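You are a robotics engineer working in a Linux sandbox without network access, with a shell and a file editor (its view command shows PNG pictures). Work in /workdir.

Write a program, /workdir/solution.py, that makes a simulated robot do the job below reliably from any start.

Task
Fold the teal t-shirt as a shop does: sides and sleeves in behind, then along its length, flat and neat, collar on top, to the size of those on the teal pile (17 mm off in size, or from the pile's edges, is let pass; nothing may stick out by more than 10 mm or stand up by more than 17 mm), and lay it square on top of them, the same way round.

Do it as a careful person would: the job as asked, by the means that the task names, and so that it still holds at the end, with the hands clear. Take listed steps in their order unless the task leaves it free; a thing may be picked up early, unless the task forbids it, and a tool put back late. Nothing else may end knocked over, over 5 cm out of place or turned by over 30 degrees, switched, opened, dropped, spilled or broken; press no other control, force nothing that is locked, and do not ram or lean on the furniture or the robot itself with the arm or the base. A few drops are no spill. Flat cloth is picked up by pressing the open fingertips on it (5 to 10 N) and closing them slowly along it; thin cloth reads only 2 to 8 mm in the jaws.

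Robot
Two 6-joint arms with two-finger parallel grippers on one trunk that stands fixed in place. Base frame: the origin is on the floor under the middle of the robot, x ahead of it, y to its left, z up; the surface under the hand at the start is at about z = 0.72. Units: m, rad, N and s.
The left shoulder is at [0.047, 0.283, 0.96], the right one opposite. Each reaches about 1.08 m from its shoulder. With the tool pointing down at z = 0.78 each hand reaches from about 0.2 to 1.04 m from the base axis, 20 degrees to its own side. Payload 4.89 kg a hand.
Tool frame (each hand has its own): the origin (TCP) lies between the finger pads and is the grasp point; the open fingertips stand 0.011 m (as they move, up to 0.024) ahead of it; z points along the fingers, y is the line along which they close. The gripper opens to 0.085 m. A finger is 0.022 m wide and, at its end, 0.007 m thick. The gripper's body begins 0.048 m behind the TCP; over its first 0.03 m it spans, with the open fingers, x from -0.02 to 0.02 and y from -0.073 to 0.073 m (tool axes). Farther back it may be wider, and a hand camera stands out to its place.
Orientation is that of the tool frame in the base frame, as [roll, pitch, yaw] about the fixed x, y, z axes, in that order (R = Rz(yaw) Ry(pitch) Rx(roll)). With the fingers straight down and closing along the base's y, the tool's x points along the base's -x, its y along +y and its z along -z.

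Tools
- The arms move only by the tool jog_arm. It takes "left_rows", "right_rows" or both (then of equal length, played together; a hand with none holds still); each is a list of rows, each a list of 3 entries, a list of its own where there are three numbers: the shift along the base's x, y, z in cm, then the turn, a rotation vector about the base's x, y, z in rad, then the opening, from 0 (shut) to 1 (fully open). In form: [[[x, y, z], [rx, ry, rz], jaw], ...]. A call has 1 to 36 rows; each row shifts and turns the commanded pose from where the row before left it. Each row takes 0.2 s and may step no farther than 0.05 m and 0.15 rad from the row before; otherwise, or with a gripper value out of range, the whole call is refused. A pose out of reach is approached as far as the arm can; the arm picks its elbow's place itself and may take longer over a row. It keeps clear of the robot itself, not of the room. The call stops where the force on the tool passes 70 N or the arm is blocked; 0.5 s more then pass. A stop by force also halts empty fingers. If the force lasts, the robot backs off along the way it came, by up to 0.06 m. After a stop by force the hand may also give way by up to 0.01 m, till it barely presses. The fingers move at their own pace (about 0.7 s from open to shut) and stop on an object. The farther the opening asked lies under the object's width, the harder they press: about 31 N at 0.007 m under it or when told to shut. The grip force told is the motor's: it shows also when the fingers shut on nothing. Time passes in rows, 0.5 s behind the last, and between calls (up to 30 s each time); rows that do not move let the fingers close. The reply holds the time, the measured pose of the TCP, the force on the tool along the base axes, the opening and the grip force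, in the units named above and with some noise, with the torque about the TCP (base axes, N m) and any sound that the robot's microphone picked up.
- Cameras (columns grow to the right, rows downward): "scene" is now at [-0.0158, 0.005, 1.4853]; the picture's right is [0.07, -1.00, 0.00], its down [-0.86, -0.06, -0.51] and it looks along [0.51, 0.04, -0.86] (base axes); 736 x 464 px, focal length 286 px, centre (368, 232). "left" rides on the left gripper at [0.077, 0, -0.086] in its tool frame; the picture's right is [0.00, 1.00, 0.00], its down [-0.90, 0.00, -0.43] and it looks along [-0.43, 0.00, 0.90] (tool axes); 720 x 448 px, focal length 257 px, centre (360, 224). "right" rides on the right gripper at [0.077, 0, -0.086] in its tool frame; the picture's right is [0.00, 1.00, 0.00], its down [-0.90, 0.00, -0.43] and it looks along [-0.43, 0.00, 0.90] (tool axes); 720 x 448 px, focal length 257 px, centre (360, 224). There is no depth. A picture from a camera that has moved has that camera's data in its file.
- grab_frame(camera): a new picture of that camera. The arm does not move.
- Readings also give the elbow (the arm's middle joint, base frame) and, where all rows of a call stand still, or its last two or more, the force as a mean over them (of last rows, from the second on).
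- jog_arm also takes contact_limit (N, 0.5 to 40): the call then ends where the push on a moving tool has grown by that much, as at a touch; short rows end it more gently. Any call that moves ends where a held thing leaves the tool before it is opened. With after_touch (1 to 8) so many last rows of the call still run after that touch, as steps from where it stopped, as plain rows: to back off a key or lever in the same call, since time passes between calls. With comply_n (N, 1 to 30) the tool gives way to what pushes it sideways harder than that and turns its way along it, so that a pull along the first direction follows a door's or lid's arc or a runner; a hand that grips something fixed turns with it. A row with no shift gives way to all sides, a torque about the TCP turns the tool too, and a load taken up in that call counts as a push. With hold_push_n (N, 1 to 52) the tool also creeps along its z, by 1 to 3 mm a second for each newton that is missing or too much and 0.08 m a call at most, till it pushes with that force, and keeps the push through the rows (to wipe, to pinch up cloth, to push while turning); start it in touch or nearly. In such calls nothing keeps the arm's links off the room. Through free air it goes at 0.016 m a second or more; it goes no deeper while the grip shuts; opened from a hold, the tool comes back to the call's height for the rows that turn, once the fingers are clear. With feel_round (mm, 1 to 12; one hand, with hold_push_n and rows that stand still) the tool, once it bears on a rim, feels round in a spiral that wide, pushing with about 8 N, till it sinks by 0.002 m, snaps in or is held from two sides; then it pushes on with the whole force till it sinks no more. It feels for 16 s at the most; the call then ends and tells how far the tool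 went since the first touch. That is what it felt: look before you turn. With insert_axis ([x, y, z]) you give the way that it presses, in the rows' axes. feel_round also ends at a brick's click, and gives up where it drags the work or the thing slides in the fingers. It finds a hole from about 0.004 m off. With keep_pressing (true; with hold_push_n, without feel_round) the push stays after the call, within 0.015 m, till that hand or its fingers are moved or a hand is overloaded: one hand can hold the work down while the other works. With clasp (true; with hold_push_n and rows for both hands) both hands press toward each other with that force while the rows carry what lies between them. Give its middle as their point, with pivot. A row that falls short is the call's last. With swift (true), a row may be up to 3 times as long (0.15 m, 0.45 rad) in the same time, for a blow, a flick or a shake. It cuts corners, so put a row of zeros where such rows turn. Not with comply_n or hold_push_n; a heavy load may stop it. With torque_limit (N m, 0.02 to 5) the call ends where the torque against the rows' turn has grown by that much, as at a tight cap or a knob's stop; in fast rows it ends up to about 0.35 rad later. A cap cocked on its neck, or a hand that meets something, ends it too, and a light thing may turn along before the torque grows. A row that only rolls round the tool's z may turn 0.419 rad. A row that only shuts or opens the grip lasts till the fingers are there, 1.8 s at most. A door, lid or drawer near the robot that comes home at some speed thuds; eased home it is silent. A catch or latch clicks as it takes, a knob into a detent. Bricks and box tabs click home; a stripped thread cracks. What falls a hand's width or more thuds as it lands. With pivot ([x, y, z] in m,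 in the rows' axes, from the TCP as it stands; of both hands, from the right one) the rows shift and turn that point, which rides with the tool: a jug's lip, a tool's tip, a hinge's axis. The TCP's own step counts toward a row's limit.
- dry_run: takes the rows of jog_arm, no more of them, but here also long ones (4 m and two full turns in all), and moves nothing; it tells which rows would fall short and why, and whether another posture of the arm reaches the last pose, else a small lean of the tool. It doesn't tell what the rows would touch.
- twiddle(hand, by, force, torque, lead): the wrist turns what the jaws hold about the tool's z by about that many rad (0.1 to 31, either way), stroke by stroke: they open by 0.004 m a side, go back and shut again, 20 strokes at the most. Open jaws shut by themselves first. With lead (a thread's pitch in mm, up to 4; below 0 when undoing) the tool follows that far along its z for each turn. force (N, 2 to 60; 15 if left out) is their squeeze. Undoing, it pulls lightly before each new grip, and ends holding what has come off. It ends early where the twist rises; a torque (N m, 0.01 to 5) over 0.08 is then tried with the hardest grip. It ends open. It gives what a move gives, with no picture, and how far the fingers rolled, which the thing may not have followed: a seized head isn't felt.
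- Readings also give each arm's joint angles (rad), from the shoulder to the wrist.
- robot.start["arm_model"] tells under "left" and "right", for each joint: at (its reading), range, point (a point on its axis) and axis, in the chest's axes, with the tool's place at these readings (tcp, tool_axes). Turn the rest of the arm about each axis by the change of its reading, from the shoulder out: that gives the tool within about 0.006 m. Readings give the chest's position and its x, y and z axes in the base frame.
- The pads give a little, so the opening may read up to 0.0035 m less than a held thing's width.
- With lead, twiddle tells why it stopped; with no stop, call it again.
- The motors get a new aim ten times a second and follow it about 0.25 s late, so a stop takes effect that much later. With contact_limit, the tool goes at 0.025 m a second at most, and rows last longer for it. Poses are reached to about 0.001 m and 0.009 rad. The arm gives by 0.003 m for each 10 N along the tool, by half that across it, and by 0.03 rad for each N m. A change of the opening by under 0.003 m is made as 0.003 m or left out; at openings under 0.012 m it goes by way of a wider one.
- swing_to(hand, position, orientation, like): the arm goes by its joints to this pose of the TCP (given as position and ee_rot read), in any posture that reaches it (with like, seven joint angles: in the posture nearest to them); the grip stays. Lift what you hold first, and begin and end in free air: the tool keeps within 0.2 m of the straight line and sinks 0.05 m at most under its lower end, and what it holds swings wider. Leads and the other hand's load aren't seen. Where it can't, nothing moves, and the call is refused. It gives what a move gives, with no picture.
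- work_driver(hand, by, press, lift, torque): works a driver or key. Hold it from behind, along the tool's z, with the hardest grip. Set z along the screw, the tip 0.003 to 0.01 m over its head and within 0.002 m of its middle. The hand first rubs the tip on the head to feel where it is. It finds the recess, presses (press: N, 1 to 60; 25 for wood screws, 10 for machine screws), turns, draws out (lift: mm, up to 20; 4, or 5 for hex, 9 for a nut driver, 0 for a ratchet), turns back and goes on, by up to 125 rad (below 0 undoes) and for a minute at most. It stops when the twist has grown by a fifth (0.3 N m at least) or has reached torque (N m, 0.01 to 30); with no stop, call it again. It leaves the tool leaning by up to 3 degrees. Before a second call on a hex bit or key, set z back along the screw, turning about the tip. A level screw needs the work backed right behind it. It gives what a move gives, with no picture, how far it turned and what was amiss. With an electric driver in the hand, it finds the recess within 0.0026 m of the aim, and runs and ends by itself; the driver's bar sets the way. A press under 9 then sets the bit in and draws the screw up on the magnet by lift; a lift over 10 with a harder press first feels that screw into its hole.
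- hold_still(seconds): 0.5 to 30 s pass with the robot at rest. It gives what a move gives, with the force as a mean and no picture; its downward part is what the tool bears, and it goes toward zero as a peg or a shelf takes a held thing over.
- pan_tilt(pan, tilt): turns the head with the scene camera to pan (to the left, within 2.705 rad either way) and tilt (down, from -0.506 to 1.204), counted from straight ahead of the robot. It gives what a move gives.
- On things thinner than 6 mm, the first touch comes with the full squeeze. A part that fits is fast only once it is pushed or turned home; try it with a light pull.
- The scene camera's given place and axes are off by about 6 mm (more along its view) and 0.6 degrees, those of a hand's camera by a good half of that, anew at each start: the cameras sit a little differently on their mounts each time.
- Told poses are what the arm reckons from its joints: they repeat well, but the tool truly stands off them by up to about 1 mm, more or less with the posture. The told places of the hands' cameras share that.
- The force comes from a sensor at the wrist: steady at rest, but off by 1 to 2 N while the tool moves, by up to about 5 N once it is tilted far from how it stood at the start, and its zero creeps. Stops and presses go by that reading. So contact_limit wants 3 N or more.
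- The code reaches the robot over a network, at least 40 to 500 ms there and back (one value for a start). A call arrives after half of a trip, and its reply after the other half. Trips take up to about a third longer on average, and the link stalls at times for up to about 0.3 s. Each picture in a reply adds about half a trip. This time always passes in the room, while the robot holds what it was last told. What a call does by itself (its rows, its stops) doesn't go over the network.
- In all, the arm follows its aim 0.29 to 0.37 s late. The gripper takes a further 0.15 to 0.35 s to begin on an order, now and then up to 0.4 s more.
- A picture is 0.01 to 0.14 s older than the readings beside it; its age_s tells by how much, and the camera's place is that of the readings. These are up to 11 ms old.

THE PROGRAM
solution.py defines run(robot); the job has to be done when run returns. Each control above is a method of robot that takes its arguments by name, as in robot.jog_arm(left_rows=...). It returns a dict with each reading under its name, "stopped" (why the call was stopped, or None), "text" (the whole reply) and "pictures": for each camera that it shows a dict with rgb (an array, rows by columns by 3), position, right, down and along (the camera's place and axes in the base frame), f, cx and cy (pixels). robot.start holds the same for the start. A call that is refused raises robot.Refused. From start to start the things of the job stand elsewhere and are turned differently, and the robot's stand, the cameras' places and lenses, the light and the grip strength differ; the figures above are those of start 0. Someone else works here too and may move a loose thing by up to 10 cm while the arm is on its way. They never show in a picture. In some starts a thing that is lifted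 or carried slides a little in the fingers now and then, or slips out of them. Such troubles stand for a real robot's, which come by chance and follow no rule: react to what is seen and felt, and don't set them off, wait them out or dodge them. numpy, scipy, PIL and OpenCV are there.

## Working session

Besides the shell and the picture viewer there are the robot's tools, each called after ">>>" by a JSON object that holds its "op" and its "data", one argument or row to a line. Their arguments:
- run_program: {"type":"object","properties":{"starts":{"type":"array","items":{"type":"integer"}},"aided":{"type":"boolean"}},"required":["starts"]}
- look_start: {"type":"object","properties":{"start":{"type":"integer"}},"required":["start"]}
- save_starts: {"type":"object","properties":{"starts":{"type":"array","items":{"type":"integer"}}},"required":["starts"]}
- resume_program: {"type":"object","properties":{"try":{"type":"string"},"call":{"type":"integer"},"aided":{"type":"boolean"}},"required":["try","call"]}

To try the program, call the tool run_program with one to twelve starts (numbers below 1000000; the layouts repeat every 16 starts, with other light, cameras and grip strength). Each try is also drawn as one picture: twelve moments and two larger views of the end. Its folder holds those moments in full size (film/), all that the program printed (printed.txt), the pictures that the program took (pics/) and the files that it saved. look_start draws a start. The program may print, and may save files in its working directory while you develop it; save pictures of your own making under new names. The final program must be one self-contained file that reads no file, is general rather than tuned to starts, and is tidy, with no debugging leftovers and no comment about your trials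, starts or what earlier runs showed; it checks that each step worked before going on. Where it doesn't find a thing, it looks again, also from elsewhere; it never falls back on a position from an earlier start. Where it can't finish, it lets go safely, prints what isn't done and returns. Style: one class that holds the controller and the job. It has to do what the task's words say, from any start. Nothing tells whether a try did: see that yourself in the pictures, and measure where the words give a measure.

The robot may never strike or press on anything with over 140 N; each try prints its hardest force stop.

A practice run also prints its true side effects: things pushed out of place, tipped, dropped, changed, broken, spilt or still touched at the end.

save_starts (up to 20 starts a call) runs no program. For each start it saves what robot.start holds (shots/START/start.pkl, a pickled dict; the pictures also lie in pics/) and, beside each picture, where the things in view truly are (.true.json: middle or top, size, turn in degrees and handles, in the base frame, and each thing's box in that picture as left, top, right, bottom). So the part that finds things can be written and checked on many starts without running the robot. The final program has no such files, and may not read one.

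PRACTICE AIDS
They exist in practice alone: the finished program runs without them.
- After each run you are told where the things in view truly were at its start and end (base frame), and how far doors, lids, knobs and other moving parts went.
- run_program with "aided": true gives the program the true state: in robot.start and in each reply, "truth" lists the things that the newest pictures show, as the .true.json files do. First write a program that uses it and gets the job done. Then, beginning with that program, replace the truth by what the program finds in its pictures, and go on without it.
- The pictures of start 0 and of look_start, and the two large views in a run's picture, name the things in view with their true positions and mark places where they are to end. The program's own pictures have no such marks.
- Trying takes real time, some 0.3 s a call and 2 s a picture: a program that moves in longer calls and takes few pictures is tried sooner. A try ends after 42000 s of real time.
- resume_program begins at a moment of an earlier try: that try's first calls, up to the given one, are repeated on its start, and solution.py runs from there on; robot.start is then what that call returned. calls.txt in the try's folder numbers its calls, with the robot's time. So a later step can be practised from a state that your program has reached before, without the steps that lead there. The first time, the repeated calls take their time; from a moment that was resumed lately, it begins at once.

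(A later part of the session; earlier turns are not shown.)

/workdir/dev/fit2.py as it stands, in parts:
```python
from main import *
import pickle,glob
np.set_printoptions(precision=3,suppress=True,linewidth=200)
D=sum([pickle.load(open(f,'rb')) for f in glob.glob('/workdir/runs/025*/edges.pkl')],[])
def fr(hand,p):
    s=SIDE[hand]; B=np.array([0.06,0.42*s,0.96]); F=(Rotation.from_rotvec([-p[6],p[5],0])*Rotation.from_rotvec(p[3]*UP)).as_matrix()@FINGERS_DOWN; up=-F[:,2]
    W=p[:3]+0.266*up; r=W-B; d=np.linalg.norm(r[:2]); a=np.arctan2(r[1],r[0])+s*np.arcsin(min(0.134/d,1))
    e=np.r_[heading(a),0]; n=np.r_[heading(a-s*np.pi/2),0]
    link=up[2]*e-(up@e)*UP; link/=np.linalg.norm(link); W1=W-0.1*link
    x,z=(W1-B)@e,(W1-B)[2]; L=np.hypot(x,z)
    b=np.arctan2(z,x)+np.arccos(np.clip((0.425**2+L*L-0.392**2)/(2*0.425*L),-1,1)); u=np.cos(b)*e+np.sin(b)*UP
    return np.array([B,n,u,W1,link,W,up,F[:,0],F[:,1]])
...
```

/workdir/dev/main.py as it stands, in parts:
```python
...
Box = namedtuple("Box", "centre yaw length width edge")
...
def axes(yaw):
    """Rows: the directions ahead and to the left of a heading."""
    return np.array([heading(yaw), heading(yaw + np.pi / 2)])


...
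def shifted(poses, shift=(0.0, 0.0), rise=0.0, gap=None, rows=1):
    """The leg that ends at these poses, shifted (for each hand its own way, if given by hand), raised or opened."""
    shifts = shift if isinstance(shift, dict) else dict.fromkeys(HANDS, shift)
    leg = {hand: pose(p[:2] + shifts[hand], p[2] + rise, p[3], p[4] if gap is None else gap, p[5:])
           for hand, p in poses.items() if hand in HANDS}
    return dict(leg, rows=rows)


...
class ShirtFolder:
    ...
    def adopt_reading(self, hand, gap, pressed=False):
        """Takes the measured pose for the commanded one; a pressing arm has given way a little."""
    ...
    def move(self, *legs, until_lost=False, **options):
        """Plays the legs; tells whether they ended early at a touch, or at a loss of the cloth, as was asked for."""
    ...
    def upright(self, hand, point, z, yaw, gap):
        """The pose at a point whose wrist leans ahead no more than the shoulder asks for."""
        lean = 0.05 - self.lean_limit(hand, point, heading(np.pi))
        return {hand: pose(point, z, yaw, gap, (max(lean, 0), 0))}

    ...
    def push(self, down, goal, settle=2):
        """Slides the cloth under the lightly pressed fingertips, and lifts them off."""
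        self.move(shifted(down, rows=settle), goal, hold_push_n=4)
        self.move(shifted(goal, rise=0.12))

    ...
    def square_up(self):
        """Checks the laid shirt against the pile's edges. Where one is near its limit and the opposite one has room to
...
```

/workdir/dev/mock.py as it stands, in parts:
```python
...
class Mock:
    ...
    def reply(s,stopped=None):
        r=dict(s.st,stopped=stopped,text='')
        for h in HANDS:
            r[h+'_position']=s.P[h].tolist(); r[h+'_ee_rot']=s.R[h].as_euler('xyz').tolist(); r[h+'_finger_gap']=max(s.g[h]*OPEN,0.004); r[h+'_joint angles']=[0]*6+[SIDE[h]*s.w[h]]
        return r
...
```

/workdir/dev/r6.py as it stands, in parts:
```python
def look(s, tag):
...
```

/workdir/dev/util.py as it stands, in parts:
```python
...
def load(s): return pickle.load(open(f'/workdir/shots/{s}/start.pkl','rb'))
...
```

>>> {"op": "run_program", "data": {
  "starts": [130011,130012,130013,130014,130015,130016,130017,130018,130019,130020,130021,130025]
}}

```text
start 130011: the program ran to its end; ended at 213 s after 101 calls; force stops 0; side effects: none; picture: runs/060_start130011/film.png
truly, at the start (base frame, m): teal t-shirt middle [0.514, 0.096, 0.722], its own corners (two of the hem, then the upper outer ends) [[0.287, -0.077, 0.722], [0.278, 0.256, 0.722], [0.622, 0.351, 0.723], [0.636, -0.153, 0.723]], the middle of its top edge [0.717, 0.102, 0.722], 100% lying open; folded teal t-shirt middle [0.469, -0.328, 0.751], turned -92.0 degrees; folded teal t-shirt middle [0.467, -0.338, 0.73], turned -94.0 degrees
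truly, at the end (base frame, m): teal t-shirt middle [0.465, -0.329, 0.773], its own corners (two of the hem, then the upper outer ends) [[0.571, -0.296, 0.767], [0.575, -0.364, 0.767], [0.507, -0.274, 0.784], [0.498, -0.386, 0.778]], the middle of its top edge [0.574, -0.334, 0.766], 26% lying open; folded teal t-shirt middle [0.469, -0.328, 0.751], turned -92.0 degrees; folded teal t-shirt middle [0.467, -0.338, 0.73], turned -94.0 degrees
The shirt lies folded on the pile.

start 130012: the program ran to its end; ended at 211 s after 99 calls; force stops 0; side effects: none; picture: runs/060_start130012/film.png
truly, at the start (base frame, m): teal t-shirt middle [0.484, -0.049, 0.722], its own corners (two of the hem, then the upper outer ends) [[0.231, -0.181, 0.722], [0.279, 0.149, 0.722], [0.634, 0.184, 0.723], [0.562, -0.315, 0.723]], the middle of its top edge [0.685, -0.078, 0.722], 100% lying open; folded teal t-shirt middle [0.459, -0.457, 0.751], turned -119.0 degrees; folded teal t-shirt middle [0.452, -0.459, 0.73], turned -122.0 degrees
truly, at the end (base frame, m): teal t-shirt middle [0.45, -0.452, 0.773], its own corners (two of the hem, then the upper outer ends) [[0.55, -0.474, 0.768], [0.524, -0.533, 0.766], [0.516, -0.427, 0.776], [0.465, -0.519, 0.774]], the middle of its top edge [0.546, -0.514, 0.763], 28% lying open; folded teal t-shirt middle [0.459, -0.457, 0.751], turned -119.0 degrees; folded teal t-shirt middle [0.452, -0.459, 0.73], turned -122.0 degrees
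The shirt lies folded on the pile.

start 130013: the program ran to its end; ended at 268 s after 128 calls; force stops 0; side effects: none; picture: runs/060_start130013/film.png
truly, at the start (base frame, m): teal t-shirt middle [0.436, 0.13, 0.722], its own corners (two of the hem, then the upper outer ends) [[0.215, -0.05, 0.722], [0.195, 0.283, 0.722], [0.536, 0.389, 0.723], [0.566, -0.115, 0.723]], the middle of its top edge [0.639, 0.142, 0.722], 100% lying open; folded teal t-shirt middle [0.404, -0.307, 0.751], turned -111.0 degrees; folded teal t-shirt middle [0.399, -0.311, 0.73], turned -114.0 degrees
truly, at the end (base frame, m): teal t-shirt middle [0.397, -0.305, 0.774], its own corners (two of the hem, then the upper outer ends) [[0.49, -0.316, 0.774], [0.483, -0.364, 0.771], [0.461, -0.279, 0.785], [0.419, -0.37, 0.773]], the middle of its top edge [0.503, -0.345, 0.763], 27% lying open; folded teal t-shirt middle [0.404, -0.307, 0.751], turned -111.0 degrees; folded teal t-shirt middle [0.399, -0.311, 0.73], turned -114.0 degrees
The shirt lies folded on the pile.

start 130014: the program ran to its end; ended at 227 s after 99 calls; force stops 0; side effects: none; picture: runs/060_start130014/film.png
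truly, at the start (base frame, m): teal t-shirt middle [0.506, 0.048, 0.722], its own corners (two of the hem, then the upper outer ends) [[0.321, -0.169, 0.722], [0.241, 0.155, 0.722], [0.557, 0.321, 0.723], [0.678, -0.169, 0.723]], the middle of its top edge [0.703, 0.097, 0.722], 100% lying open; folded teal t-shirt middle [0.502, -0.411, 0.751], turned -86.0 degrees; folded teal t-shirt middle [0.504, -0.417, 0.73], turned -88.0 degrees
truly, at the end (base frame, m): teal t-shirt middle [0.5, -0.411, 0.774], its own corners (two of the hem, then the upper outer ends) [[0.6, -0.383, 0.775], [0.607, -0.443, 0.773], [0.536, -0.357, 0.778], [0.55, -0.458, 0.775]], the middle of its top edge [0.612, -0.405, 0.769], 27% lying open; folded teal t-shirt middle [0.502, -0.411, 0.751], turned -86.0 degrees; folded teal t-shirt middle [0.504, -0.417, 0.73], turned -88.0 degrees
The shirt lies folded on the pile.

start 130015: the program ran to its end; ended at 293 s after 129 calls; force stops 0; side effects: none; picture: runs/060_start130015/film.png
truly, at the start (base frame, m): teal t-shirt middle [0.446, -0.1, 0.722], its own corners (two of the hem, then the upper outer ends) [[0.171, -0.177, 0.722], [0.286, 0.136, 0.722], [0.64, 0.097, 0.723], [0.467, -0.376, 0.723]], the middle of its top edge [0.636, -0.17, 0.722], 100% lying open; folded teal t-shirt middle [0.466, -0.547, 0.751], turned -113.0 degrees; folded teal t-shirt middle [0.46, -0.549, 0.73], turned -116.0 degrees
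truly, at the end (base frame, m): teal t-shirt middle [0.46, -0.545, 0.773], its own corners (two of the hem, then the upper outer ends) [[0.552, -0.565, 0.776], [0.544, -0.623, 0.77], [0.519, -0.517, 0.778], [0.48, -0.608, 0.771]], the middle of its top edge [0.562, -0.592, 0.767], 27% lying open; folded teal t-shirt middle [0.466, -0.546, 0.751], turned -113.0 degrees; folded teal t-shirt middle [0.46, -0.549, 0.73], turned -116.0 degrees
The shirt lies folded on the pile.

start 130016: the program ran to its end; ended at 217 s after 105 calls; force stops 0; side effects: none; picture: runs/060_start130016/film.png
truly, at the start (base frame, m): teal t-shirt middle [0.498, -0.064, 0.722], its own corners (two of the hem, then the upper outer ends) [[0.261, -0.223, 0.722], [0.273, 0.11, 0.722], [0.622, 0.184, 0.723], [0.604, -0.321, 0.723]], the middle of its top edge [0.701, -0.071, 0.722], 100% lying open; folded teal t-shirt middle [0.375, -0.444, 0.751], turned -118.0 degrees; folded teal t-shirt middle [0.368, -0.446, 0.73], turned -121.0 degrees
truly, at the end (base frame, m): teal t-shirt middle [0.376, -0.439, 0.774], its own corners (two of the hem, then the upper outer ends) [[0.487, -0.425, 0.767], [0.447, -0.51, 0.769], [0.442, -0.427, 0.782], [0.411, -0.5, 0.772]], the middle of its top edge [0.476, -0.492, 0.763], 28% lying open; folded teal t-shirt middle [0.375, -0.444, 0.751], turned -118.0 degrees; folded teal t-shirt middle [0.368, -0.446, 0.73], turned -121.0 degrees
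Not done: setting it square with the pile's edges. Reason: its far, left, near and right edges lie [ 6. 18. -4.  0.] mm beyond the pile's.

start 130017: the program ran to its end; ended at 294 s after 124 calls; force stops 0; side effects: none; picture: runs/060_start130017/film.png
truly, at the start (base frame, m): teal t-shirt middle [0.454, 0.044, 0.722], its own corners (two of the hem, then the upper outer ends) [[0.225, -0.126, 0.722], [0.22, 0.206, 0.722], [0.564, 0.298, 0.723], [0.573, -0.206, 0.723]], the middle of its top edge [0.657, 0.048, 0.722], 100% lying open; folded teal t-shirt middle [0.43, -0.378, 0.751], turned -118.0 degrees; folded teal t-shirt middle [0.423, -0.38, 0.73], turned -120.0 degrees
truly, at the end (base frame, m): teal t-shirt middle [0.419, -0.375, 0.773], its own corners (two of the hem, then the upper outer ends) [[0.528, -0.381, 0.766], [0.49, -0.473, 0.767], [0.482, -0.351, 0.778], [0.437, -0.442, 0.771]], the middle of its top edge [0.516, -0.424, 0.763], 27% lying open; folded teal t-shirt middle [0.43, -0.378, 0.751], turned -118.0 degrees; folded teal t-shirt middle [0.423, -0.38, 0.73], turned -120.0 degrees
The shirt lies folded on the pile.

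start 130018: the program ran to its end; ended at 261 s after 121 calls; force stops 0; side effects: none; picture: runs/060_start130018/film.png
truly, at the start (base frame, m): teal t-shirt middle [0.482, 0.011, 0.722], its own corners (two of the hem, then the upper outer ends) [[0.275, -0.186, 0.722], [0.23, 0.144, 0.722], [0.562, 0.276, 0.723], [0.63, -0.224, 0.723]], the middle of its top edge [0.683, 0.038, 0.722], 100% lying open; folded teal t-shirt middle [0.337, -0.272, 0.751], turned -88.0 degrees; folded teal t-shirt middle [0.336, -0.28, 0.73], turned -91.0 degrees
truly, at the end (base frame, m): teal t-shirt middle [0.329, -0.272, 0.774], its own corners (two of the hem, then the upper outer ends) [[0.428, -0.249, 0.776], [0.426, -0.292, 0.78], [0.376, -0.221, 0.775], [0.361, -0.332, 0.774]], the middle of its top edge [0.439, -0.273, 0.768], 26% lying open; folded teal t-shirt middle [0.337, -0.272, 0.751], turned -88.0 degrees; folded teal t-shirt middle [0.336, -0.28, 0.73], turned -91.0 degrees
The shirt lies folded on the pile.

start 130019: the program ran to its end; ended at 216 s after 99 calls; force stops 0; side effects: none; picture: runs/060_start130019/film.png
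truly, at the start (base frame, m): teal t-shirt middle [0.504, 0.003, 0.722], its own corners (two of the hem, then the upper outer ends) [[0.255, -0.136, 0.722], [0.293, 0.195, 0.722], [0.647, 0.241, 0.723], [0.589, -0.261, 0.723]], the middle of its top edge [0.706, -0.02, 0.722], 100% lying open; folded teal t-shirt middle [0.527, -0.438, 0.751], turned -114.0 degrees; folded teal t-shirt middle [0.521, -0.44, 0.73], turned -117.0 degrees
truly, at the end (base frame, m): teal t-shirt middle [0.521, -0.436, 0.774], its own corners (two of the hem, then the upper outer ends) [[0.62, -0.466, 0.776], [0.602, -0.502, 0.771], [0.576, -0.397, 0.787], [0.527, -0.504, 0.771]], the middle of its top edge [0.628, -0.479, 0.771], 27% lying open; folded teal t-shirt middle [0.527, -0.438, 0.751], turned -114.0 degrees; folded teal t-shirt middle [0.521, -0.44, 0.73], turned -117.0 degrees
The shirt lies folded on the pile.

start 130020: the program ran to its end; ended at 275 s after 133 calls; force stops 0; side effects: none; picture: runs/060_start130020/film.png
truly, at the start (base frame, m): teal t-shirt middle [0.452, 0.02, 0.722], its own corners (two of the hem, then the upper outer ends) [[0.242, -0.173, 0.722], [0.203, 0.158, 0.722], [0.537, 0.284, 0.723], [0.596, -0.218, 0.723]], the middle of its top edge [0.653, 0.043, 0.722], 100% lying open; folded teal t-shirt middle [0.375, -0.397, 0.751], turned -87.0 degrees; folded teal t-shirt middle [0.375, -0.404, 0.73], turned -90.0 degrees
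truly, at the end (base frame, m): teal t-shirt middle [0.372, -0.397, 0.773], its own corners (two of the hem, then the upper outer ends) [[0.468, -0.36, 0.766], [0.471, -0.424, 0.771], [0.421, -0.348, 0.782], [0.421, -0.442, 0.776]], the middle of its top edge [0.487, -0.395, 0.763], 27% lying open; folded teal t-shirt middle [0.375, -0.397, 0.751], turned -87.0 degrees; folded teal t-shirt middle [0.375, -0.404, 0.73], turned -90.0 degrees
The shirt lies folded on the pile.

start 130021: the program ran to its end; ended at 266 s after 124 calls; force stops 0; side effects: none; picture: runs/060_start130021/film.png
truly, at the start (base frame, m): teal t-shirt middle [0.422, 0.018, 0.722], its own corners (two of the hem, then the upper outer ends) [[0.193, -0.151, 0.722], [0.189, 0.182, 0.722], [0.534, 0.272, 0.723], [0.54, -0.233, 0.723]], the middle of its top edge [0.625, 0.02, 0.722], 100% lying open; folded teal t-shirt middle [0.5, -0.449, 0.751], turned -85.0 degrees; folded teal t-shirt middle [0.502, -0.455, 0.73], turned -88.0 degrees
truly, at the end (base frame, m): teal t-shirt middle [0.498, -0.452, 0.774], its own corners (two of the hem, then the upper outer ends) [[0.601, -0.414, 0.772], [0.601, -0.476, 0.768], [0.538, -0.397, 0.785], [0.534, -0.509, 0.772]], the middle of its top edge [0.609, -0.444, 0.763], 26% lying open; folded teal t-shirt middle [0.5, -0.449, 0.751], turned -85.0 degrees; folded teal t-shirt middle [0.502, -0.455, 0.73], turned -88.0 degrees
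The shirt lies folded on the pile.

start 130025: the program ran to its end; ended at 289 s after 154 calls; force stops 0; side effects: none; picture: runs/060_start130025/film.png
truly, at the start (base frame, m): teal t-shirt middle [0.434, -0.13, 0.722], its own corners (two of the hem, then the upper outer ends) [[0.24, -0.339, 0.722], [0.174, -0.012, 0.722], [0.497, 0.14, 0.723], [0.596, -0.355, 0.723]], the middle of its top edge [0.633, -0.09, 0.722], 100% lying open; folded teal t-shirt middle [0.36, -0.528, 0.751], turned -62.0 degrees; folded teal t-shirt middle [0.363, -0.539, 0.73], turned -65.0 degrees
truly, at the end (base frame, m): teal t-shirt middle [0.348, -0.53, 0.774], its own corners (two of the hem, then the upper outer ends) [[0.412, -0.476, 0.768], [0.445, -0.527, 0.766], [0.377, -0.463, 0.789], [0.404, -0.558, 0.78]], the middle of its top edge [0.455, -0.475, 0.763], 28% lying open; folded teal t-shirt middle [0.36, -0.528, 0.751], turned -62.0 degrees; folded teal t-shirt middle [0.363, -0.539, 0.73], turned -65.0 degrees
The shirt lies folded on the pile.
```

```bash
cd /workdir/dev; python3 st.py 060_start130016 055_start81012 042_start47010; cp ../pics/t.png ../pics/t2.png; python3 tv4.py 060 4 0.0008
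```

```text
042_start47010 176/174 x 452 | 178/179 x 223 | 180/174 x 225 | 203/177 x 236 | 207/176 x 237
055_start81012 180/175 x 452 | 184/178 x 222 | 185/176 x 224 | 202/181 x 231 | 209/182 x 231
60_start130016 176/175 x 453 | 182/180 x 227 | 182/175 x 227 | 208/176 x 228 | 208/176 x 228
060_start130011 beyond the pile: far +4 left -0 near -6 right +4  size off -1 x +4
060_start130012 beyond the pile: far -3 left -1 near +2 right +6  size off -1 x +5
060_start130013 beyond the pile: far +6 left +2 near +1 right +1  size off +7 x +3
060_start130014 beyond the pile: far +8 left +5 near -5 right +6  size off +3 x +10
060_start130015 beyond the pile: far +5 left +3 near -4 right +7  size off +1 x +10
060_start130016 beyond the pile: far +8 left +17 near -5 right +1  size off +2 x +18
060_start130017 beyond the pile: far -4 left +4 near +0 right +4  size off -4 x +9
060_start130018 beyond the pile: far -0 left -3 near -2 right +2  size off -2 x -0
060_start130019 beyond the pile: far +5 left -1 near -5 right -3  size off -0 x -3
060_start130020 beyond the pile: far +5 left +2 near -5 right +7  size off +0 x +9
060_start130021 beyond the pile: far +6 left -7 near -8 right +6  size off -2 x -1
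060_start130025 beyond the pile: far +3 left +3 near +6 right +1  size off +9 x +4
```

View /workdir/pics/t.png

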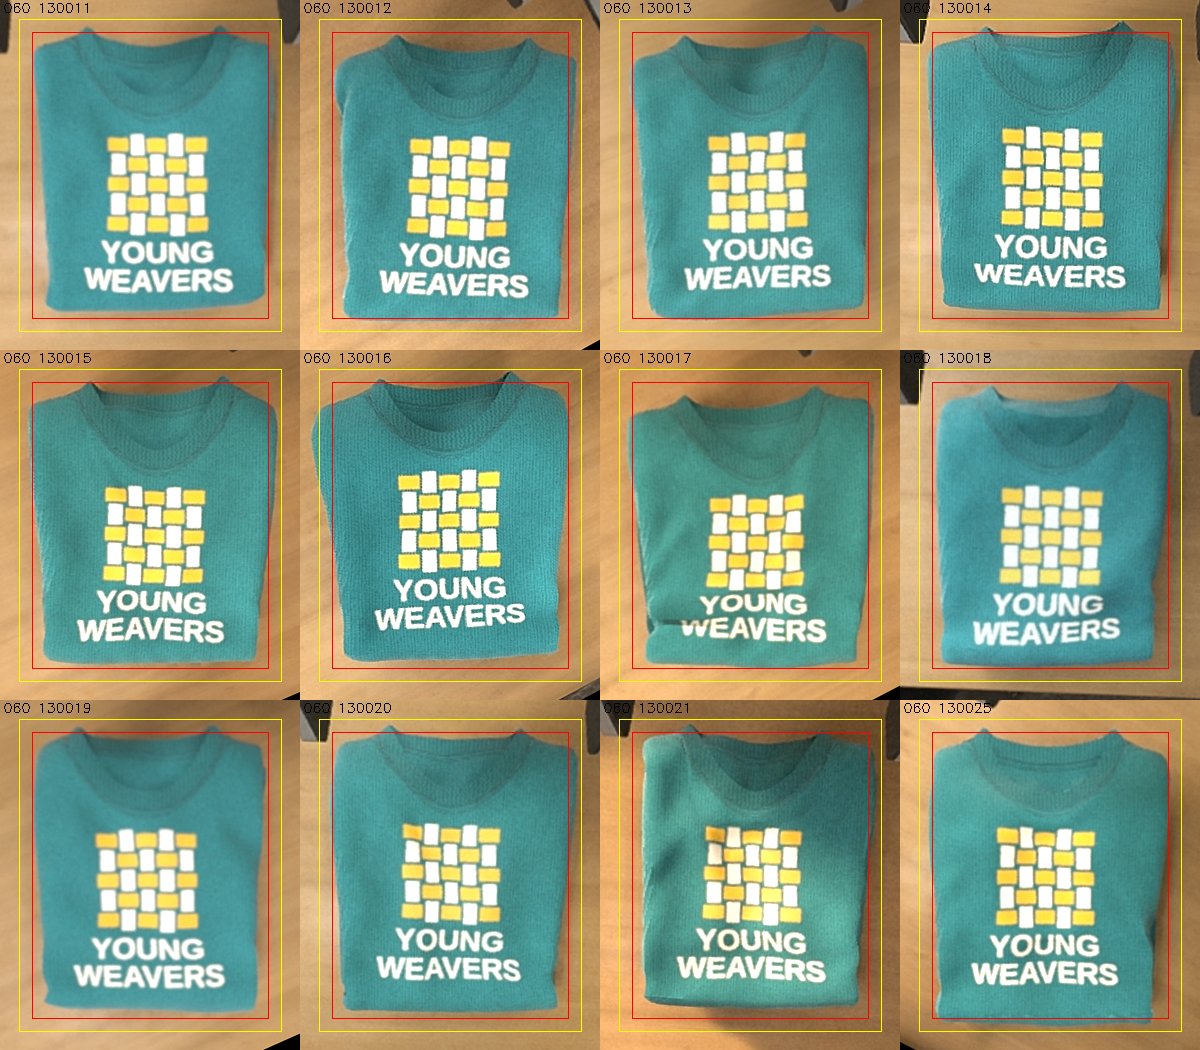

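View /workdir/pics/t2.png

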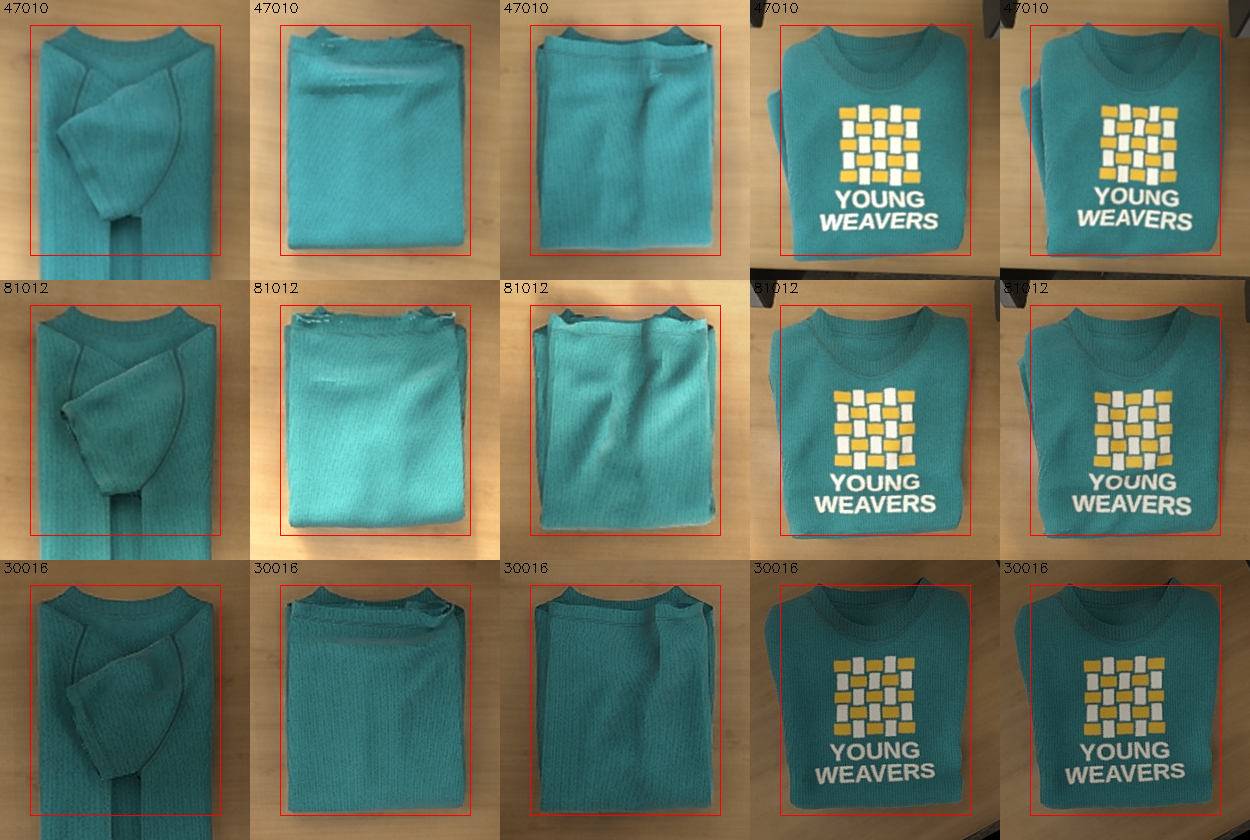

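```bash
cd /workdir/dev; cat mku.py; cat top.py; ls -t *.py | head -30 | tr '\n' ' '; for r in 060_start130016 059_start120001 057_start90016 055_start81011 055_start81012 042_start47010; do echo; echo $r; tail -22 ../runs/$r/calls.txt | awk '{printf "%s:%s ",$1,substr($4,1,4)}'; done
```

```text
# mku.py run : keeps the state of an unaided try as it was after the laying
from t11 import *
d='/workdir/runs/'+sys.argv[1]; F=sorted(glob.glob(d+'/pics/*.png'))[3:]
class R: start=load(0)
s=main.ShirtFolder(R); it=iter(F); s.move=lambda *a,**k:None; s.picture=lambda c:lp(next(it))
s.spot_shirt([s.CUT]); assert s.measure_shirt()
L=[i for i,f in enumerate(F) if 'left' in f]; t=truth(int(d.split('start')[-1])%16)[1]
s.pile_top=0.762; s.look_down=lambda *a:lp(F[L[-2]-2]); assert s.measure_pile(np.array(t['centre'][:2]))
G=[int(l.split()[0]) for l in open(d+'/calls.txt') if 'grab_frame' in l]
st={k:getattr(s,k) for k in ('table','mount_error','pile_top')}; st.update(pile=tuple(s.pile),packet=None,gaps=dict(left=0.085,right=0.085),call=G[L[-1]+2-len(F)],far_limit=0.72)
pickle.dump(st,open(d+'/state_laid.pkl','wb')); print(s.pile[:4],t['centre'],st['call'])
def run(robot):
    for t in robot.grab_frame(camera="scene").get("truth") or []:
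        if "shirt" in t["name"]:
            print({k: v for k, v in t.items() if k != "box"})
main_v12.py main.py nd2.py nd.py tv4.py tv3.py main_v11.py rp.py fp2.py cs3.py cs2.py cs.py fp.py main_v10.py s12.py s11.py s10.py r6.py p.py mku.py st.py s9.py main_v9.py trace.py r5.py top.py main_v8.py e13.py main_v8x.py r4.py 
060_start130016
84:jog_ 85:grab 86:jog_ 87:jog_ 88:grab 89:grab 90:jog_ 91:jog_ 92:jog_ 93:jog_ 94:grab 95:grab 96:jog_ 97:jog_ 98:jog_ 99:jog_ 100:grab 101:jog_ 102:jog_ 103:jog_ 104:jog_ 105:jog_ 
059_start120001
114:grab 115:grab 116:jog_ 117:jog_ 118:jog_ 119:jog_ 120:grab 121:jog_ 122:jog_ 123:jog_ 124:jog_ 125:grab 126:jog_ 127:jog_ 128:jog_ 129:jog_ 130:grab 131:jog_ 132:jog_ 133:jog_ 134:jog_ 135:jog_ 
057_start90016
80:jog_ 81:grab 82:jog_ 83:grab 84:jog_ 85:jog_ 86:grab 87:grab 88:jog_ 89:jog_ 90:jog_ 91:jog_ 92:grab 93:grab 94:jog_ 95:jog_ 96:jog_ 97:jog_ 98:grab 99:jog_ 100:jog_ 101:jog_ 
055_start81011
82:jog_ 83:grab 84:jog_ 85:grab 86:jog_ 87:jog_ 88:grab 89:grab 90:jog_ 91:jog_ 92:jog_ 93:jog_ 94:grab 95:grab 96:jog_ 97:jog_ 98:jog_ 99:jog_ 100:grab 101:jog_ 102:jog_ 103:jog_ 
055_start81012
105:jog_ 106:grab 107:grab 108:jog_ 109:jog_ 110:jog_ 111:jog_ 112:grab 113:grab 114:jog_ 115:jog_ 116:jog_ 117:jog_ 118:grab 119:jog_ 120:jog_ 121:jog_ 122:jog_ 123:grab 124:jog_ 125:jog_ 126:jog_ 
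042_start47010
97:grab 98:grab 99:jog_ 100:jog_ 101:jog_ 102:jog_ 103:grab 104:grab 105:jog_ 106:jog_ 107:jog_ 108:jog_ 109:grab 110:jog_ 111:jog_ 112:jog_ 113:jog_ 114:jog_ 115:grab 116:jog_ 117:jog_ 118:jog_ 
```

```bash
cd /workdir/dev; cat mkr.py; cat r6.py; cat p.py; for r in 060_start130016 059_start120001 057_start90016 055_start81011 055_start81012; do python3 mku.py $r | cut -c1-200; done
```

```text
# mkr.py run tag files... : builds a development solution.py that goes on from a kept state
import sys,pickle,numpy as np
st=pickle.load(open(f'/workdir/runs/{sys.argv[1]}/state_{sys.argv[2]}.pkl','rb'))
src=''.join(open('/workdir/dev/'+f).read()+'\n' for f in sys.argv[3:])
src+=f'''
def which(robot): return 0
def restored(robot):
    st = pickle.loads({pickle.dumps(st)!r})
    s = ShirtFolder(robot)
    for h, g in st.pop('gaps').items(): s.adopt_reading(h, g)
    st['pile'] = Box(*st['pile']); st['packet'] = st['packet'] and Box(*st['packet']); s.__dict__.update(st)
    return s
'''
open('/workdir/solution.py','w').write(src); print('call',st['call'])
def look(s, tag):
    laid = s.measure_box(s.pile.centre, s.pile_top + 0.012, 0.23, s.pile.yaw)
    o = s.robot.r.grab_frame(camera='right'); p = dict(o['pictures']['right'], camera='right')
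    t = [t for t in o['truth'] if t['name'] == 'teal t-shirt'][0]
    e = (laid.edge - s.pile.centre) @ axes(s.pile.yaw).T; h = np.array([s.pile.length, s.pile.width]) / 2
    print('>>', tag, np.round(1e3 * np.r_[e.max(0) - h, -e.min(0) - h]), t['top_z'], [(q['centre'][:2], q['yaw']) for q in o['truth'] if q['name'].startswith('folded')][:1])
    U, V = np.meshgrid(0.14 - 0.001 * np.arange(280), 0.125 - 0.001 * np.arange(250), indexing='ij')
    uv = s.project(p, np.stack([U, V], -1) @ axes(s.pile.yaw) + s.pile.centre, 0.774).astype(np.float32)
    im = cv2.remap(p['rgb'], uv, None, cv2.INTER_CUBIC); im = np.clip(im * (150 / np.median(im[..., 1])), 0, 255).astype(np.uint8); cv2.rectangle(im, (30, 25), (220, 255), (255, 0, 0), 1)
    s.ims = getattr(s, 'ims', []) + [im]; cv2.imwrite('stages.png', np.hstack(s.ims)[..., ::-1])
    return e
def tuck(s, e, side, inside=0.006, gap=0.04, low=-0.006, high=0.002):
    u, v = (e * (1, side))[(e[:, 1] * side).argmax()]
    u = np.clip(u, -0.07, 0.085 - gap / 2 - 0.005)
    def at(across, rise, rows):
        point = s.pile.centre + np.array([u, side * (across + 0.011)]) @ axes(s.pile.yaw)
        return dict(s.upright('right', point, s.pile_top + rise, s.pile.yaw + np.pi / 2, gap), rows=rows)
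    w = s.pile.width / 2 + 0.002
    s.move(at(v + 0.012, 0.06, 1), at(v + 0.012, low, 4), at(w + 0.004, low, 4), at(w + 0.002, high, 2), at(w - inside, high, 3), {}, at(w + 0.015, high, 3), at(w + 0.02, 0.08, 1))
def experiment(robot, k):
    s = restored(robot); e = look(s, 'laid')
    for side, inside in ((-1, 0.004), (1, 0.004), (-1, 0.012), (1, 0.012)):
        tuck(s, e, side, inside); e = look(s, f'tuck {side} {inside}')
(array([ 0.37460508, -0.44458066]), np.float64(-0.4869887760318292), np.float64(0.22534848958509596), np.float64(0.1827248610236681)) [0.375, -0.444, 0.751] 100
(array([ 0.42826606, -0.37811661]), np.float64(-0.4790906352875304), np.float64(0.22461932443270283), np.float64(0.18199475304658247)) [0.43, -0.378, 0.751] 120
(array([ 0.37300449, -0.44458342]), np.float64(-0.4905430580804069), np.float64(0.22483693121285286), np.float64(0.1822786784413557)) [0.375, -0.444, 0.751] 98
(array([ 0.52639682, -0.4388431 ]), np.float64(-0.41953172684790196), np.float64(0.22610320133708717), np.float64(0.1832959049757779)) [0.527, -0.438, 0.751] 100
(array([ 0.3737706, -0.3984419]), np.float64(0.049686326826411165), np.float64(0.22541886250784074), np.float64(0.1825642353599446)) [0.375, -0.397, 0.751] 118
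```

```bash
cd /workdir/dev; cat > mkm.py <<'EOF'
# mkm.py files... : development solution.py that goes on from any kept laid state, chosen by the robot's time
import sys,pickle,glob
S={}
for f in glob.glob('/workdir/runs/0[4-9]*/state_laid.pkl'):
    st=pickle.load(open(f,'rb'))
    if int(f.split('start')[-1].split('/')[0])<20000: continue
    t=[float(l.split()[1]) for l in open(f.replace('state_laid.pkl','calls.txt')) if int(l.split()[0])==st['call']][0]
    st['pile']=st['pile'][:4]+(st['pile'][4].astype('float32'),); S[t]=st; print(f.split('/')[-2],st['call'],t)
src=''.join(open('/workdir/dev/'+f).read()+'\n' for f in sys.argv[1:])
src+=f'''
import pickle
def run(robot):
    S = pickle.loads({pickle.dumps(S)!r})
    st = S[min(S, key=lambda t: abs(t - robot.start['t']) + 100 * np.linalg.norm(S[t]['pile'][0] + (0.048, 0) - robot.start['right_position'][:2]))]
    s = ShirtFolder(robot)
    for h, g in st.pop('gaps').items(): s.adopt_reading(h, g)
    st['pile'] = Box(*st['pile']); s.__dict__.update(st)
    experiment(s)
'''
open('/workdir/solution.py','w').write(src)
EOF
sed -n 1,11p r6.py | sed 's/s.robot.r.grab/s.robot.grab/' > lk.py; cat > r7.py <<'EOF'
def corner(s, e, side, stroke, inside=0.025, gap=0.04):
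    u, v = (e * (1, side))[(e[:, 1] * side).argmax()]
    ahead, left = axes(s.pile.yaw)
    point = s.pile.centre + np.clip(u, -0.05, 0.05) * ahead + side * (s.pile.width / 2 - inside) * left
    down = s.upright('right', point, s.pile_top + 0.01, s.pile.yaw + np.pi / 2, gap)
    s.move(shifted(down, rise=0.04), shifted(down, rows=3))
    s.push(down, shifted(down, -side * stroke * left, rows=4), settle=8)
def experiment(s):
    e = look(s, 'laid')
    for _ in range(3):
        side = 1 if e[:, 1].max() > -e[:, 1].min() else -1
        out = (side * e[:, 1]).max() - 0.0945
        if out < 0.005: break
        corner(s, e, side, out); e = look(s, f'corner {side} {out:.3f}')
EOF
python3 mkm.py main.py lk.py r7.py
```

```text
055_start81012 118 236.3
057_start90016 98 195.9
042_start47010 109 233.6
060_start130016 100 207.2
055_start81011 100 201.2
055_start81017 174 366.2
059_start120001 120 240.5
042_start31015 89 226.0
```

>>> {"op": "resume_program", "data": {
  "try": "060_start130016",
  "call": 100,
  "aided": true
}}

```text
start 130016: the program ran to its end; ended at 243 s after 21 calls; force stops 0; side effects: none; picture: runs/061_start130016/film.png
truly, at the start (base frame, m): teal t-shirt middle [0.498, -0.064, 0.722], its own corners (two of the hem, then the upper outer ends) [[0.261, -0.223, 0.722], [0.273, 0.11, 0.722], [0.622, 0.184, 0.723], [0.604, -0.321, 0.723]], the middle of its top edge [0.701, -0.071, 0.722], 100% lying open; folded teal t-shirt middle [0.375, -0.444, 0.751], turned -118.0 degrees; folded teal t-shirt middle [0.368, -0.446, 0.73], turned -121.0 degrees
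truly, at the end (base frame, m): teal t-shirt middle [0.375, -0.442, 0.774], its own corners (two of the hem, then the upper outer ends) [[0.488, -0.428, 0.766], [0.447, -0.511, 0.767], [0.436, -0.441, 0.778], [0.411, -0.501, 0.772]], the middle of its top edge [0.477, -0.502, 0.772], 28% lying open; folded teal t-shirt middle [0.375, -0.444, 0.751], turned -118.0 degrees; folded teal t-shirt middle [0.368, -0.446, 0.73], turned -121.0 degrees; stop cap middle [0.398, -0.831, 0.738], turned -90.0 degrees; stop cap middle [0.452, -0.831, 0.738], turned -90.0 degrees
>> laid [10. 21. -4.  4.] 0.796 [([0.375, -0.444], -118.0)]
>> corner 1 0.018 [10. 16. -5.  5.] 0.798 [([0.375, -0.444], -118.0)]
>> corner 1 0.013 [11. 15. -5.  5.] 0.799 [([0.375, -0.444], -118.0)]
>> corner 1 0.012 [10. 15. -5.  5.] 0.799 [([0.375, -0.444], -118.0)]
```

>>> {"op": "resume_program", "data": {
  "try": "059_start120001",
  "call": 120,
  "aided": true
}}

```text
start 120001: the program ran to its end; ended at 277 s after 21 calls; force stops 0; side effects: none; picture: runs/062_start120001/film.png
truly, at the start (base frame, m): teal t-shirt middle [0.454, 0.044, 0.722], its own corners (two of the hem, then the upper outer ends) [[0.225, -0.126, 0.722], [0.22, 0.206, 0.722], [0.564, 0.298, 0.723], [0.573, -0.206, 0.723]], the middle of its top edge [0.657, 0.048, 0.722], 100% lying open; folded teal t-shirt middle [0.43, -0.378, 0.751], turned -118.0 degrees; folded teal t-shirt middle [0.423, -0.38, 0.73], turned -120.0 degrees
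truly, at the end (base frame, m): teal t-shirt middle [0.426, -0.374, 0.774], its own corners (two of the hem, then the upper outer ends) [[0.536, -0.373, 0.766], [0.501, -0.449, 0.767], [0.483, -0.352, 0.777], [0.438, -0.442, 0.776]], the middle of its top edge [0.528, -0.429, 0.763], 28% lying open; folded teal t-shirt middle [0.43, -0.378, 0.751], turned -118.0 degrees; folded teal t-shirt middle [0.423, -0.38, 0.73], turned -121.0 degrees
>> laid [ 8. 15. -2.  2.] 0.794 [([0.43, -0.378], -118.0)]
>> corner 1 0.011 [ 8. 10. -3.  3.] 0.792 [([0.43, -0.378], -118.0)]
>> corner 1 0.006 [ 8.  9. -4.  3.] 0.792 [([0.43, -0.378], -118.0)]
>> corner 1 0.006 [ 7.  9. -4.  3.] 0.792 [([0.43, -0.378], -118.0)]
```

```bash
cd /workdir; python3 -c "
import cv2,numpy as np
cv2.imwrite('pics/t.png',np.vstack([cv2.imread(f'runs/{r}/stages.png') for r in ('061_start130016','062_start120001')]))"
```

```text
(no output)
```

View /workdir/pics/t.png

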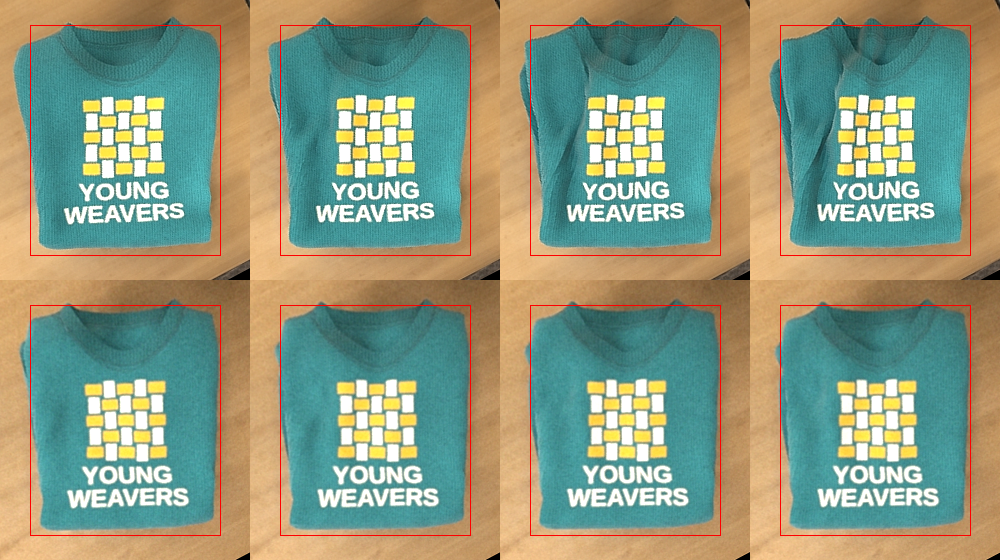

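```bash
cd /workdir/dev; cat > r7.py <<'EOF'
PRESS, INSIDE, ALONG, GAP = 10, 0.018, 0.06, 0.04
def corner(s, e, side, stroke):
    ahead, left = axes(s.pile.yaw)
    point = s.pile.centre + ALONG * ahead + side * (s.pile.width / 2 - INSIDE) * left
    down = s.upright('right', point, s.pile_top + 0.01, s.pile.yaw + np.pi / 2, GAP)
    s.move(shifted(down, rise=0.04), shifted(down, rows=3))
    goal = shifted(down, -side * stroke * left, rows=4)
    s.move(shifted(down, rows=8), goal, hold_push_n=PRESS); print(s.reply['right_contact_force'], s.reply['right_position']); s.move(shifted(goal, rise=0.12))
def experiment(s):
    e = look(s, 'laid')
    side = 1 if e[:, 1].max() > -e[:, 1].min() else -1
    out = min((side * e[:, 1]).max() - 0.0945, 0.015)
    corner(s, e, side, out); e = look(s, f'corner {side} {out:.3f}')
    try: s.square_up()
    except RuntimeError as x: print(x)
    look(s, 'squared')
EOF
python3 mkm.py main.py lk.py r7.py >/dev/null
```

```text
(no output)
```

>>> {"op": "resume_program", "data": {
  "try": "060_start130016",
  "call": 100,
  "aided": true
}}

```text
start 130016: the program ran to its end; ended at 240 s after 20 calls; force stops 0; side effects: none; picture: runs/063_start130016/film.png
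truly, at the start (base frame, m): teal t-shirt middle [0.498, -0.064, 0.722], its own corners (two of the hem, then the upper outer ends) [[0.261, -0.223, 0.722], [0.273, 0.11, 0.722], [0.622, 0.184, 0.723], [0.604, -0.321, 0.723]], the middle of its top edge [0.701, -0.071, 0.722], 100% lying open; folded teal t-shirt middle [0.375, -0.444, 0.751], turned -118.0 degrees; folded teal t-shirt middle [0.368, -0.446, 0.73], turned -121.0 degrees
truly, at the end (base frame, m): teal t-shirt middle [0.374, -0.444, 0.773], its own corners (two of the hem, then the upper outer ends) [[0.486, -0.432, 0.766], [0.444, -0.516, 0.767], [0.44, -0.433, 0.777], [0.408, -0.506, 0.772]], the middle of its top edge [0.474, -0.501, 0.763], 28% lying open; folded teal t-shirt middle [0.375, -0.444, 0.751], turned -118.0 degrees; folded teal t-shirt middle [0.368, -0.446, 0.73], turned -121.0 degrees; stop cap middle [0.398, -0.831, 0.738], turned -90.0 degrees; stop cap middle [0.452, -0.831, 0.738], turned -90.0 degrees
>> laid [10. 21. -4.  4.] 0.796 [([0.375, -0.444], -118.0)]
[2.5, 4.7, 8.5] [0.4554, -0.4195, 0.7905]
>> corner 1 0.015 [10. 15. -6.  5.] 0.797 [([0.375, -0.444], -118.0)]
>> squared [10. 13. -6. 10.] 0.797 [([0.375, -0.444], -118.0)]
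```

>>> {"op": "resume_program", "data": {
  "try": "059_start120001",
  "call": 120,
  "aided": true
}}

```text
start 120001: the program ran to its end; ended at 261 s after 15 calls; force stops 0; side effects: none; picture: runs/064_start120001/film.png
truly, at the start (base frame, m): teal t-shirt middle [0.454, 0.044, 0.722], its own corners (two of the hem, then the upper outer ends) [[0.225, -0.126, 0.722], [0.22, 0.206, 0.722], [0.564, 0.298, 0.723], [0.573, -0.206, 0.723]], the middle of its top edge [0.657, 0.048, 0.722], 100% lying open; folded teal t-shirt middle [0.43, -0.378, 0.751], turned -118.0 degrees; folded teal t-shirt middle [0.423, -0.38, 0.73], turned -120.0 degrees
truly, at the end (base frame, m): teal t-shirt middle [0.426, -0.374, 0.774], its own corners (two of the hem, then the upper outer ends) [[0.536, -0.374, 0.766], [0.501, -0.449, 0.767], [0.483, -0.351, 0.777], [0.438, -0.442, 0.776]], the middle of its top edge [0.528, -0.428, 0.763], 28% lying open; folded teal t-shirt middle [0.43, -0.378, 0.751], turned -118.0 degrees; folded teal t-shirt middle [0.423, -0.38, 0.73], turned -120.0 degrees
>> laid [ 7. 15. -2.  3.] 0.794 [([0.43, -0.378], -118.0)]
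[2.2, 4.3, 8.4] [0.5105, -0.349, 0.7912]
>> corner 1 0.011 [ 8.  9. -4.  3.] 0.792 [([0.43, -0.378], -118.0)]
>> squared [ 8. 10. -3.  3.] 0.792 [([0.43, -0.378], -118.0)]
```

>>> {"op": "resume_program", "data": {
  "try": "057_start90016",
  "call": 98,
  "aided": true
}}

```text
start 90016: the program ran to its end; ended at 214 s after 15 calls; force stops 0; side effects: none; picture: runs/065_start90016/film.png
truly, at the start (base frame, m): teal t-shirt middle [0.498, -0.064, 0.722], its own corners (two of the hem, then the upper outer ends) [[0.261, -0.223, 0.722], [0.273, 0.11, 0.722], [0.622, 0.184, 0.723], [0.604, -0.321, 0.723]], the middle of its top edge [0.701, -0.071, 0.722], 100% lying open; folded teal t-shirt middle [0.375, -0.444, 0.751], turned -118.0 degrees; folded teal t-shirt middle [0.368, -0.446, 0.73], turned -121.0 degrees
truly, at the end (base frame, m): teal t-shirt middle [0.376, -0.442, 0.773], its own corners (two of the hem, then the upper outer ends) [[0.473, -0.457, 0.773], [0.442, -0.522, 0.769], [0.448, -0.437, 0.781], [0.4, -0.506, 0.775]], the middle of its top edge [0.479, -0.494, 0.761], 28% lying open; folded teal t-shirt middle [0.375, -0.444, 0.751], turned -118.0 degrees; folded teal t-shirt middle [0.368, -0.446, 0.73], turned -121.0 degrees; stop cap middle [0.398, -0.831, 0.738], turned -90.0 degrees; stop cap middle [0.452, -0.831, 0.738], turned -90.0 degrees
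>> laid [11. 16. -3.  6.] 0.792 [([0.375, -0.444], -118.0)]
[3.0, 5.1, 10.4] [0.4545, -0.418, 0.7909]
>> corner 1 0.013 [11. 11. -6.  6.] 0.792 [([0.375, -0.444], -118.0)]
>> squared [10. 11. -6.  7.] 0.792 [([0.375, -0.444], -118.0)]
```

>>> {"op": "resume_program", "data": {
  "try": "055_start81011",
  "call": 100,
  "aided": true
}}

```text
start 81011: the program ran to its end; ended at 231 s after 20 calls; force stops 0; side effects: none; picture: runs/066_start81011/film.png
truly, at the start (base frame, m): teal t-shirt middle [0.504, 0.003, 0.722], its own corners (two of the hem, then the upper outer ends) [[0.255, -0.136, 0.722], [0.293, 0.195, 0.722], [0.647, 0.241, 0.723], [0.589, -0.261, 0.723]], the middle of its top edge [0.706, -0.02, 0.722], 100% lying open; folded teal t-shirt middle [0.527, -0.438, 0.751], turned -114.0 degrees; folded teal t-shirt middle [0.521, -0.44, 0.73], turned -117.0 degrees
truly, at the end (base frame, m): teal t-shirt middle [0.525, -0.438, 0.773], its own corners (two of the hem, then the upper outer ends) [[0.624, -0.455, 0.769], [0.604, -0.51, 0.767], [0.59, -0.416, 0.784], [0.562, -0.493, 0.772]], the middle of its top edge [0.625, -0.486, 0.763], 28% lying open; folded teal t-shirt middle [0.527, -0.438, 0.751], turned -114.0 degrees; folded teal t-shirt middle [0.521, -0.44, 0.73], turned -117.0 degrees
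>> laid [ 6. 13. -3. 16.] 0.792 [([0.527, -0.438], -114.0)]
[-2.7, -5.5, 10.7] [0.556, -0.521, 0.7912]
>> corner -1 0.013 [ 6. 15. -5.  9.] 0.792 [([0.527, -0.438], -114.0)]
its far, left, near and right edges lie [ 2. 10. -4.  8.] mm beyond the pile's
>> squared [ 6. 13. -4. 13.] 0.792 [([0.527, -0.438], -114.0)]
```

>>> {"op": "resume_program", "data": {
  "try": "055_start81012",
  "call": 118,
  "aided": true
}}

```text
start 81012: the program ran to its end; ended at 272 s after 20 calls; force stops 0; side effects: none; picture: runs/067_start81012/film.png
truly, at the start (base frame, m): teal t-shirt middle [0.452, 0.02, 0.722], its own corners (two of the hem, then the upper outer ends) [[0.241, -0.173, 0.722], [0.203, 0.158, 0.722], [0.537, 0.284, 0.723], [0.596, -0.218, 0.723]], the middle of its top edge [0.653, 0.043, 0.722], 100% lying open; folded teal t-shirt middle [0.375, -0.397, 0.751], turned -87.0 degrees; folded teal t-shirt middle [0.375, -0.404, 0.73], turned -90.0 degrees
truly, at the end (base frame, m): teal t-shirt middle [0.365, -0.396, 0.774], its own corners (two of the hem, then the upper outer ends) [[0.455, -0.332, 0.766], [0.47, -0.43, 0.766], [0.405, -0.347, 0.775], [0.414, -0.441, 0.773]], the middle of its top edge [0.48, -0.397, 0.763], 28% lying open; folded teal t-shirt middle [0.375, -0.397, 0.751], turned -87.0 degrees; folded teal t-shirt middle [0.375, -0.404, 0.73], turned -90.0 degrees
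>> laid [ 2. 17.  5.  2.] 0.796 [([0.375, -0.397], -87.0)]
[-0.7, 4.9, 9.3] [0.4315, -0.3341, 0.7909]
>> corner 1 0.014 [ 3. 17.  2.  4.] 0.796 [([0.375, -0.397], -87.0)]
its far, left, near and right edges lie [ 0. 14.  2.  6.] mm beyond the pile's
>> squared [ 4. 18.  2. 10.] 0.799 [([0.375, -0.397], -87.0)]
```

```bash
cd /workdir; cp dev/main.py solution.py; python3 -c "
import cv2,numpy as np
I=[cv2.imread(f'runs/{r}/stages.png') for r in ('063_start130016','065_start90016','066_start81011','067_start81012')]
cv2.imwrite('pics/t.png',np.vstack([np.hstack(I[:2]),np.hstack(I[2:])]))"
```

```text
(no output)
```

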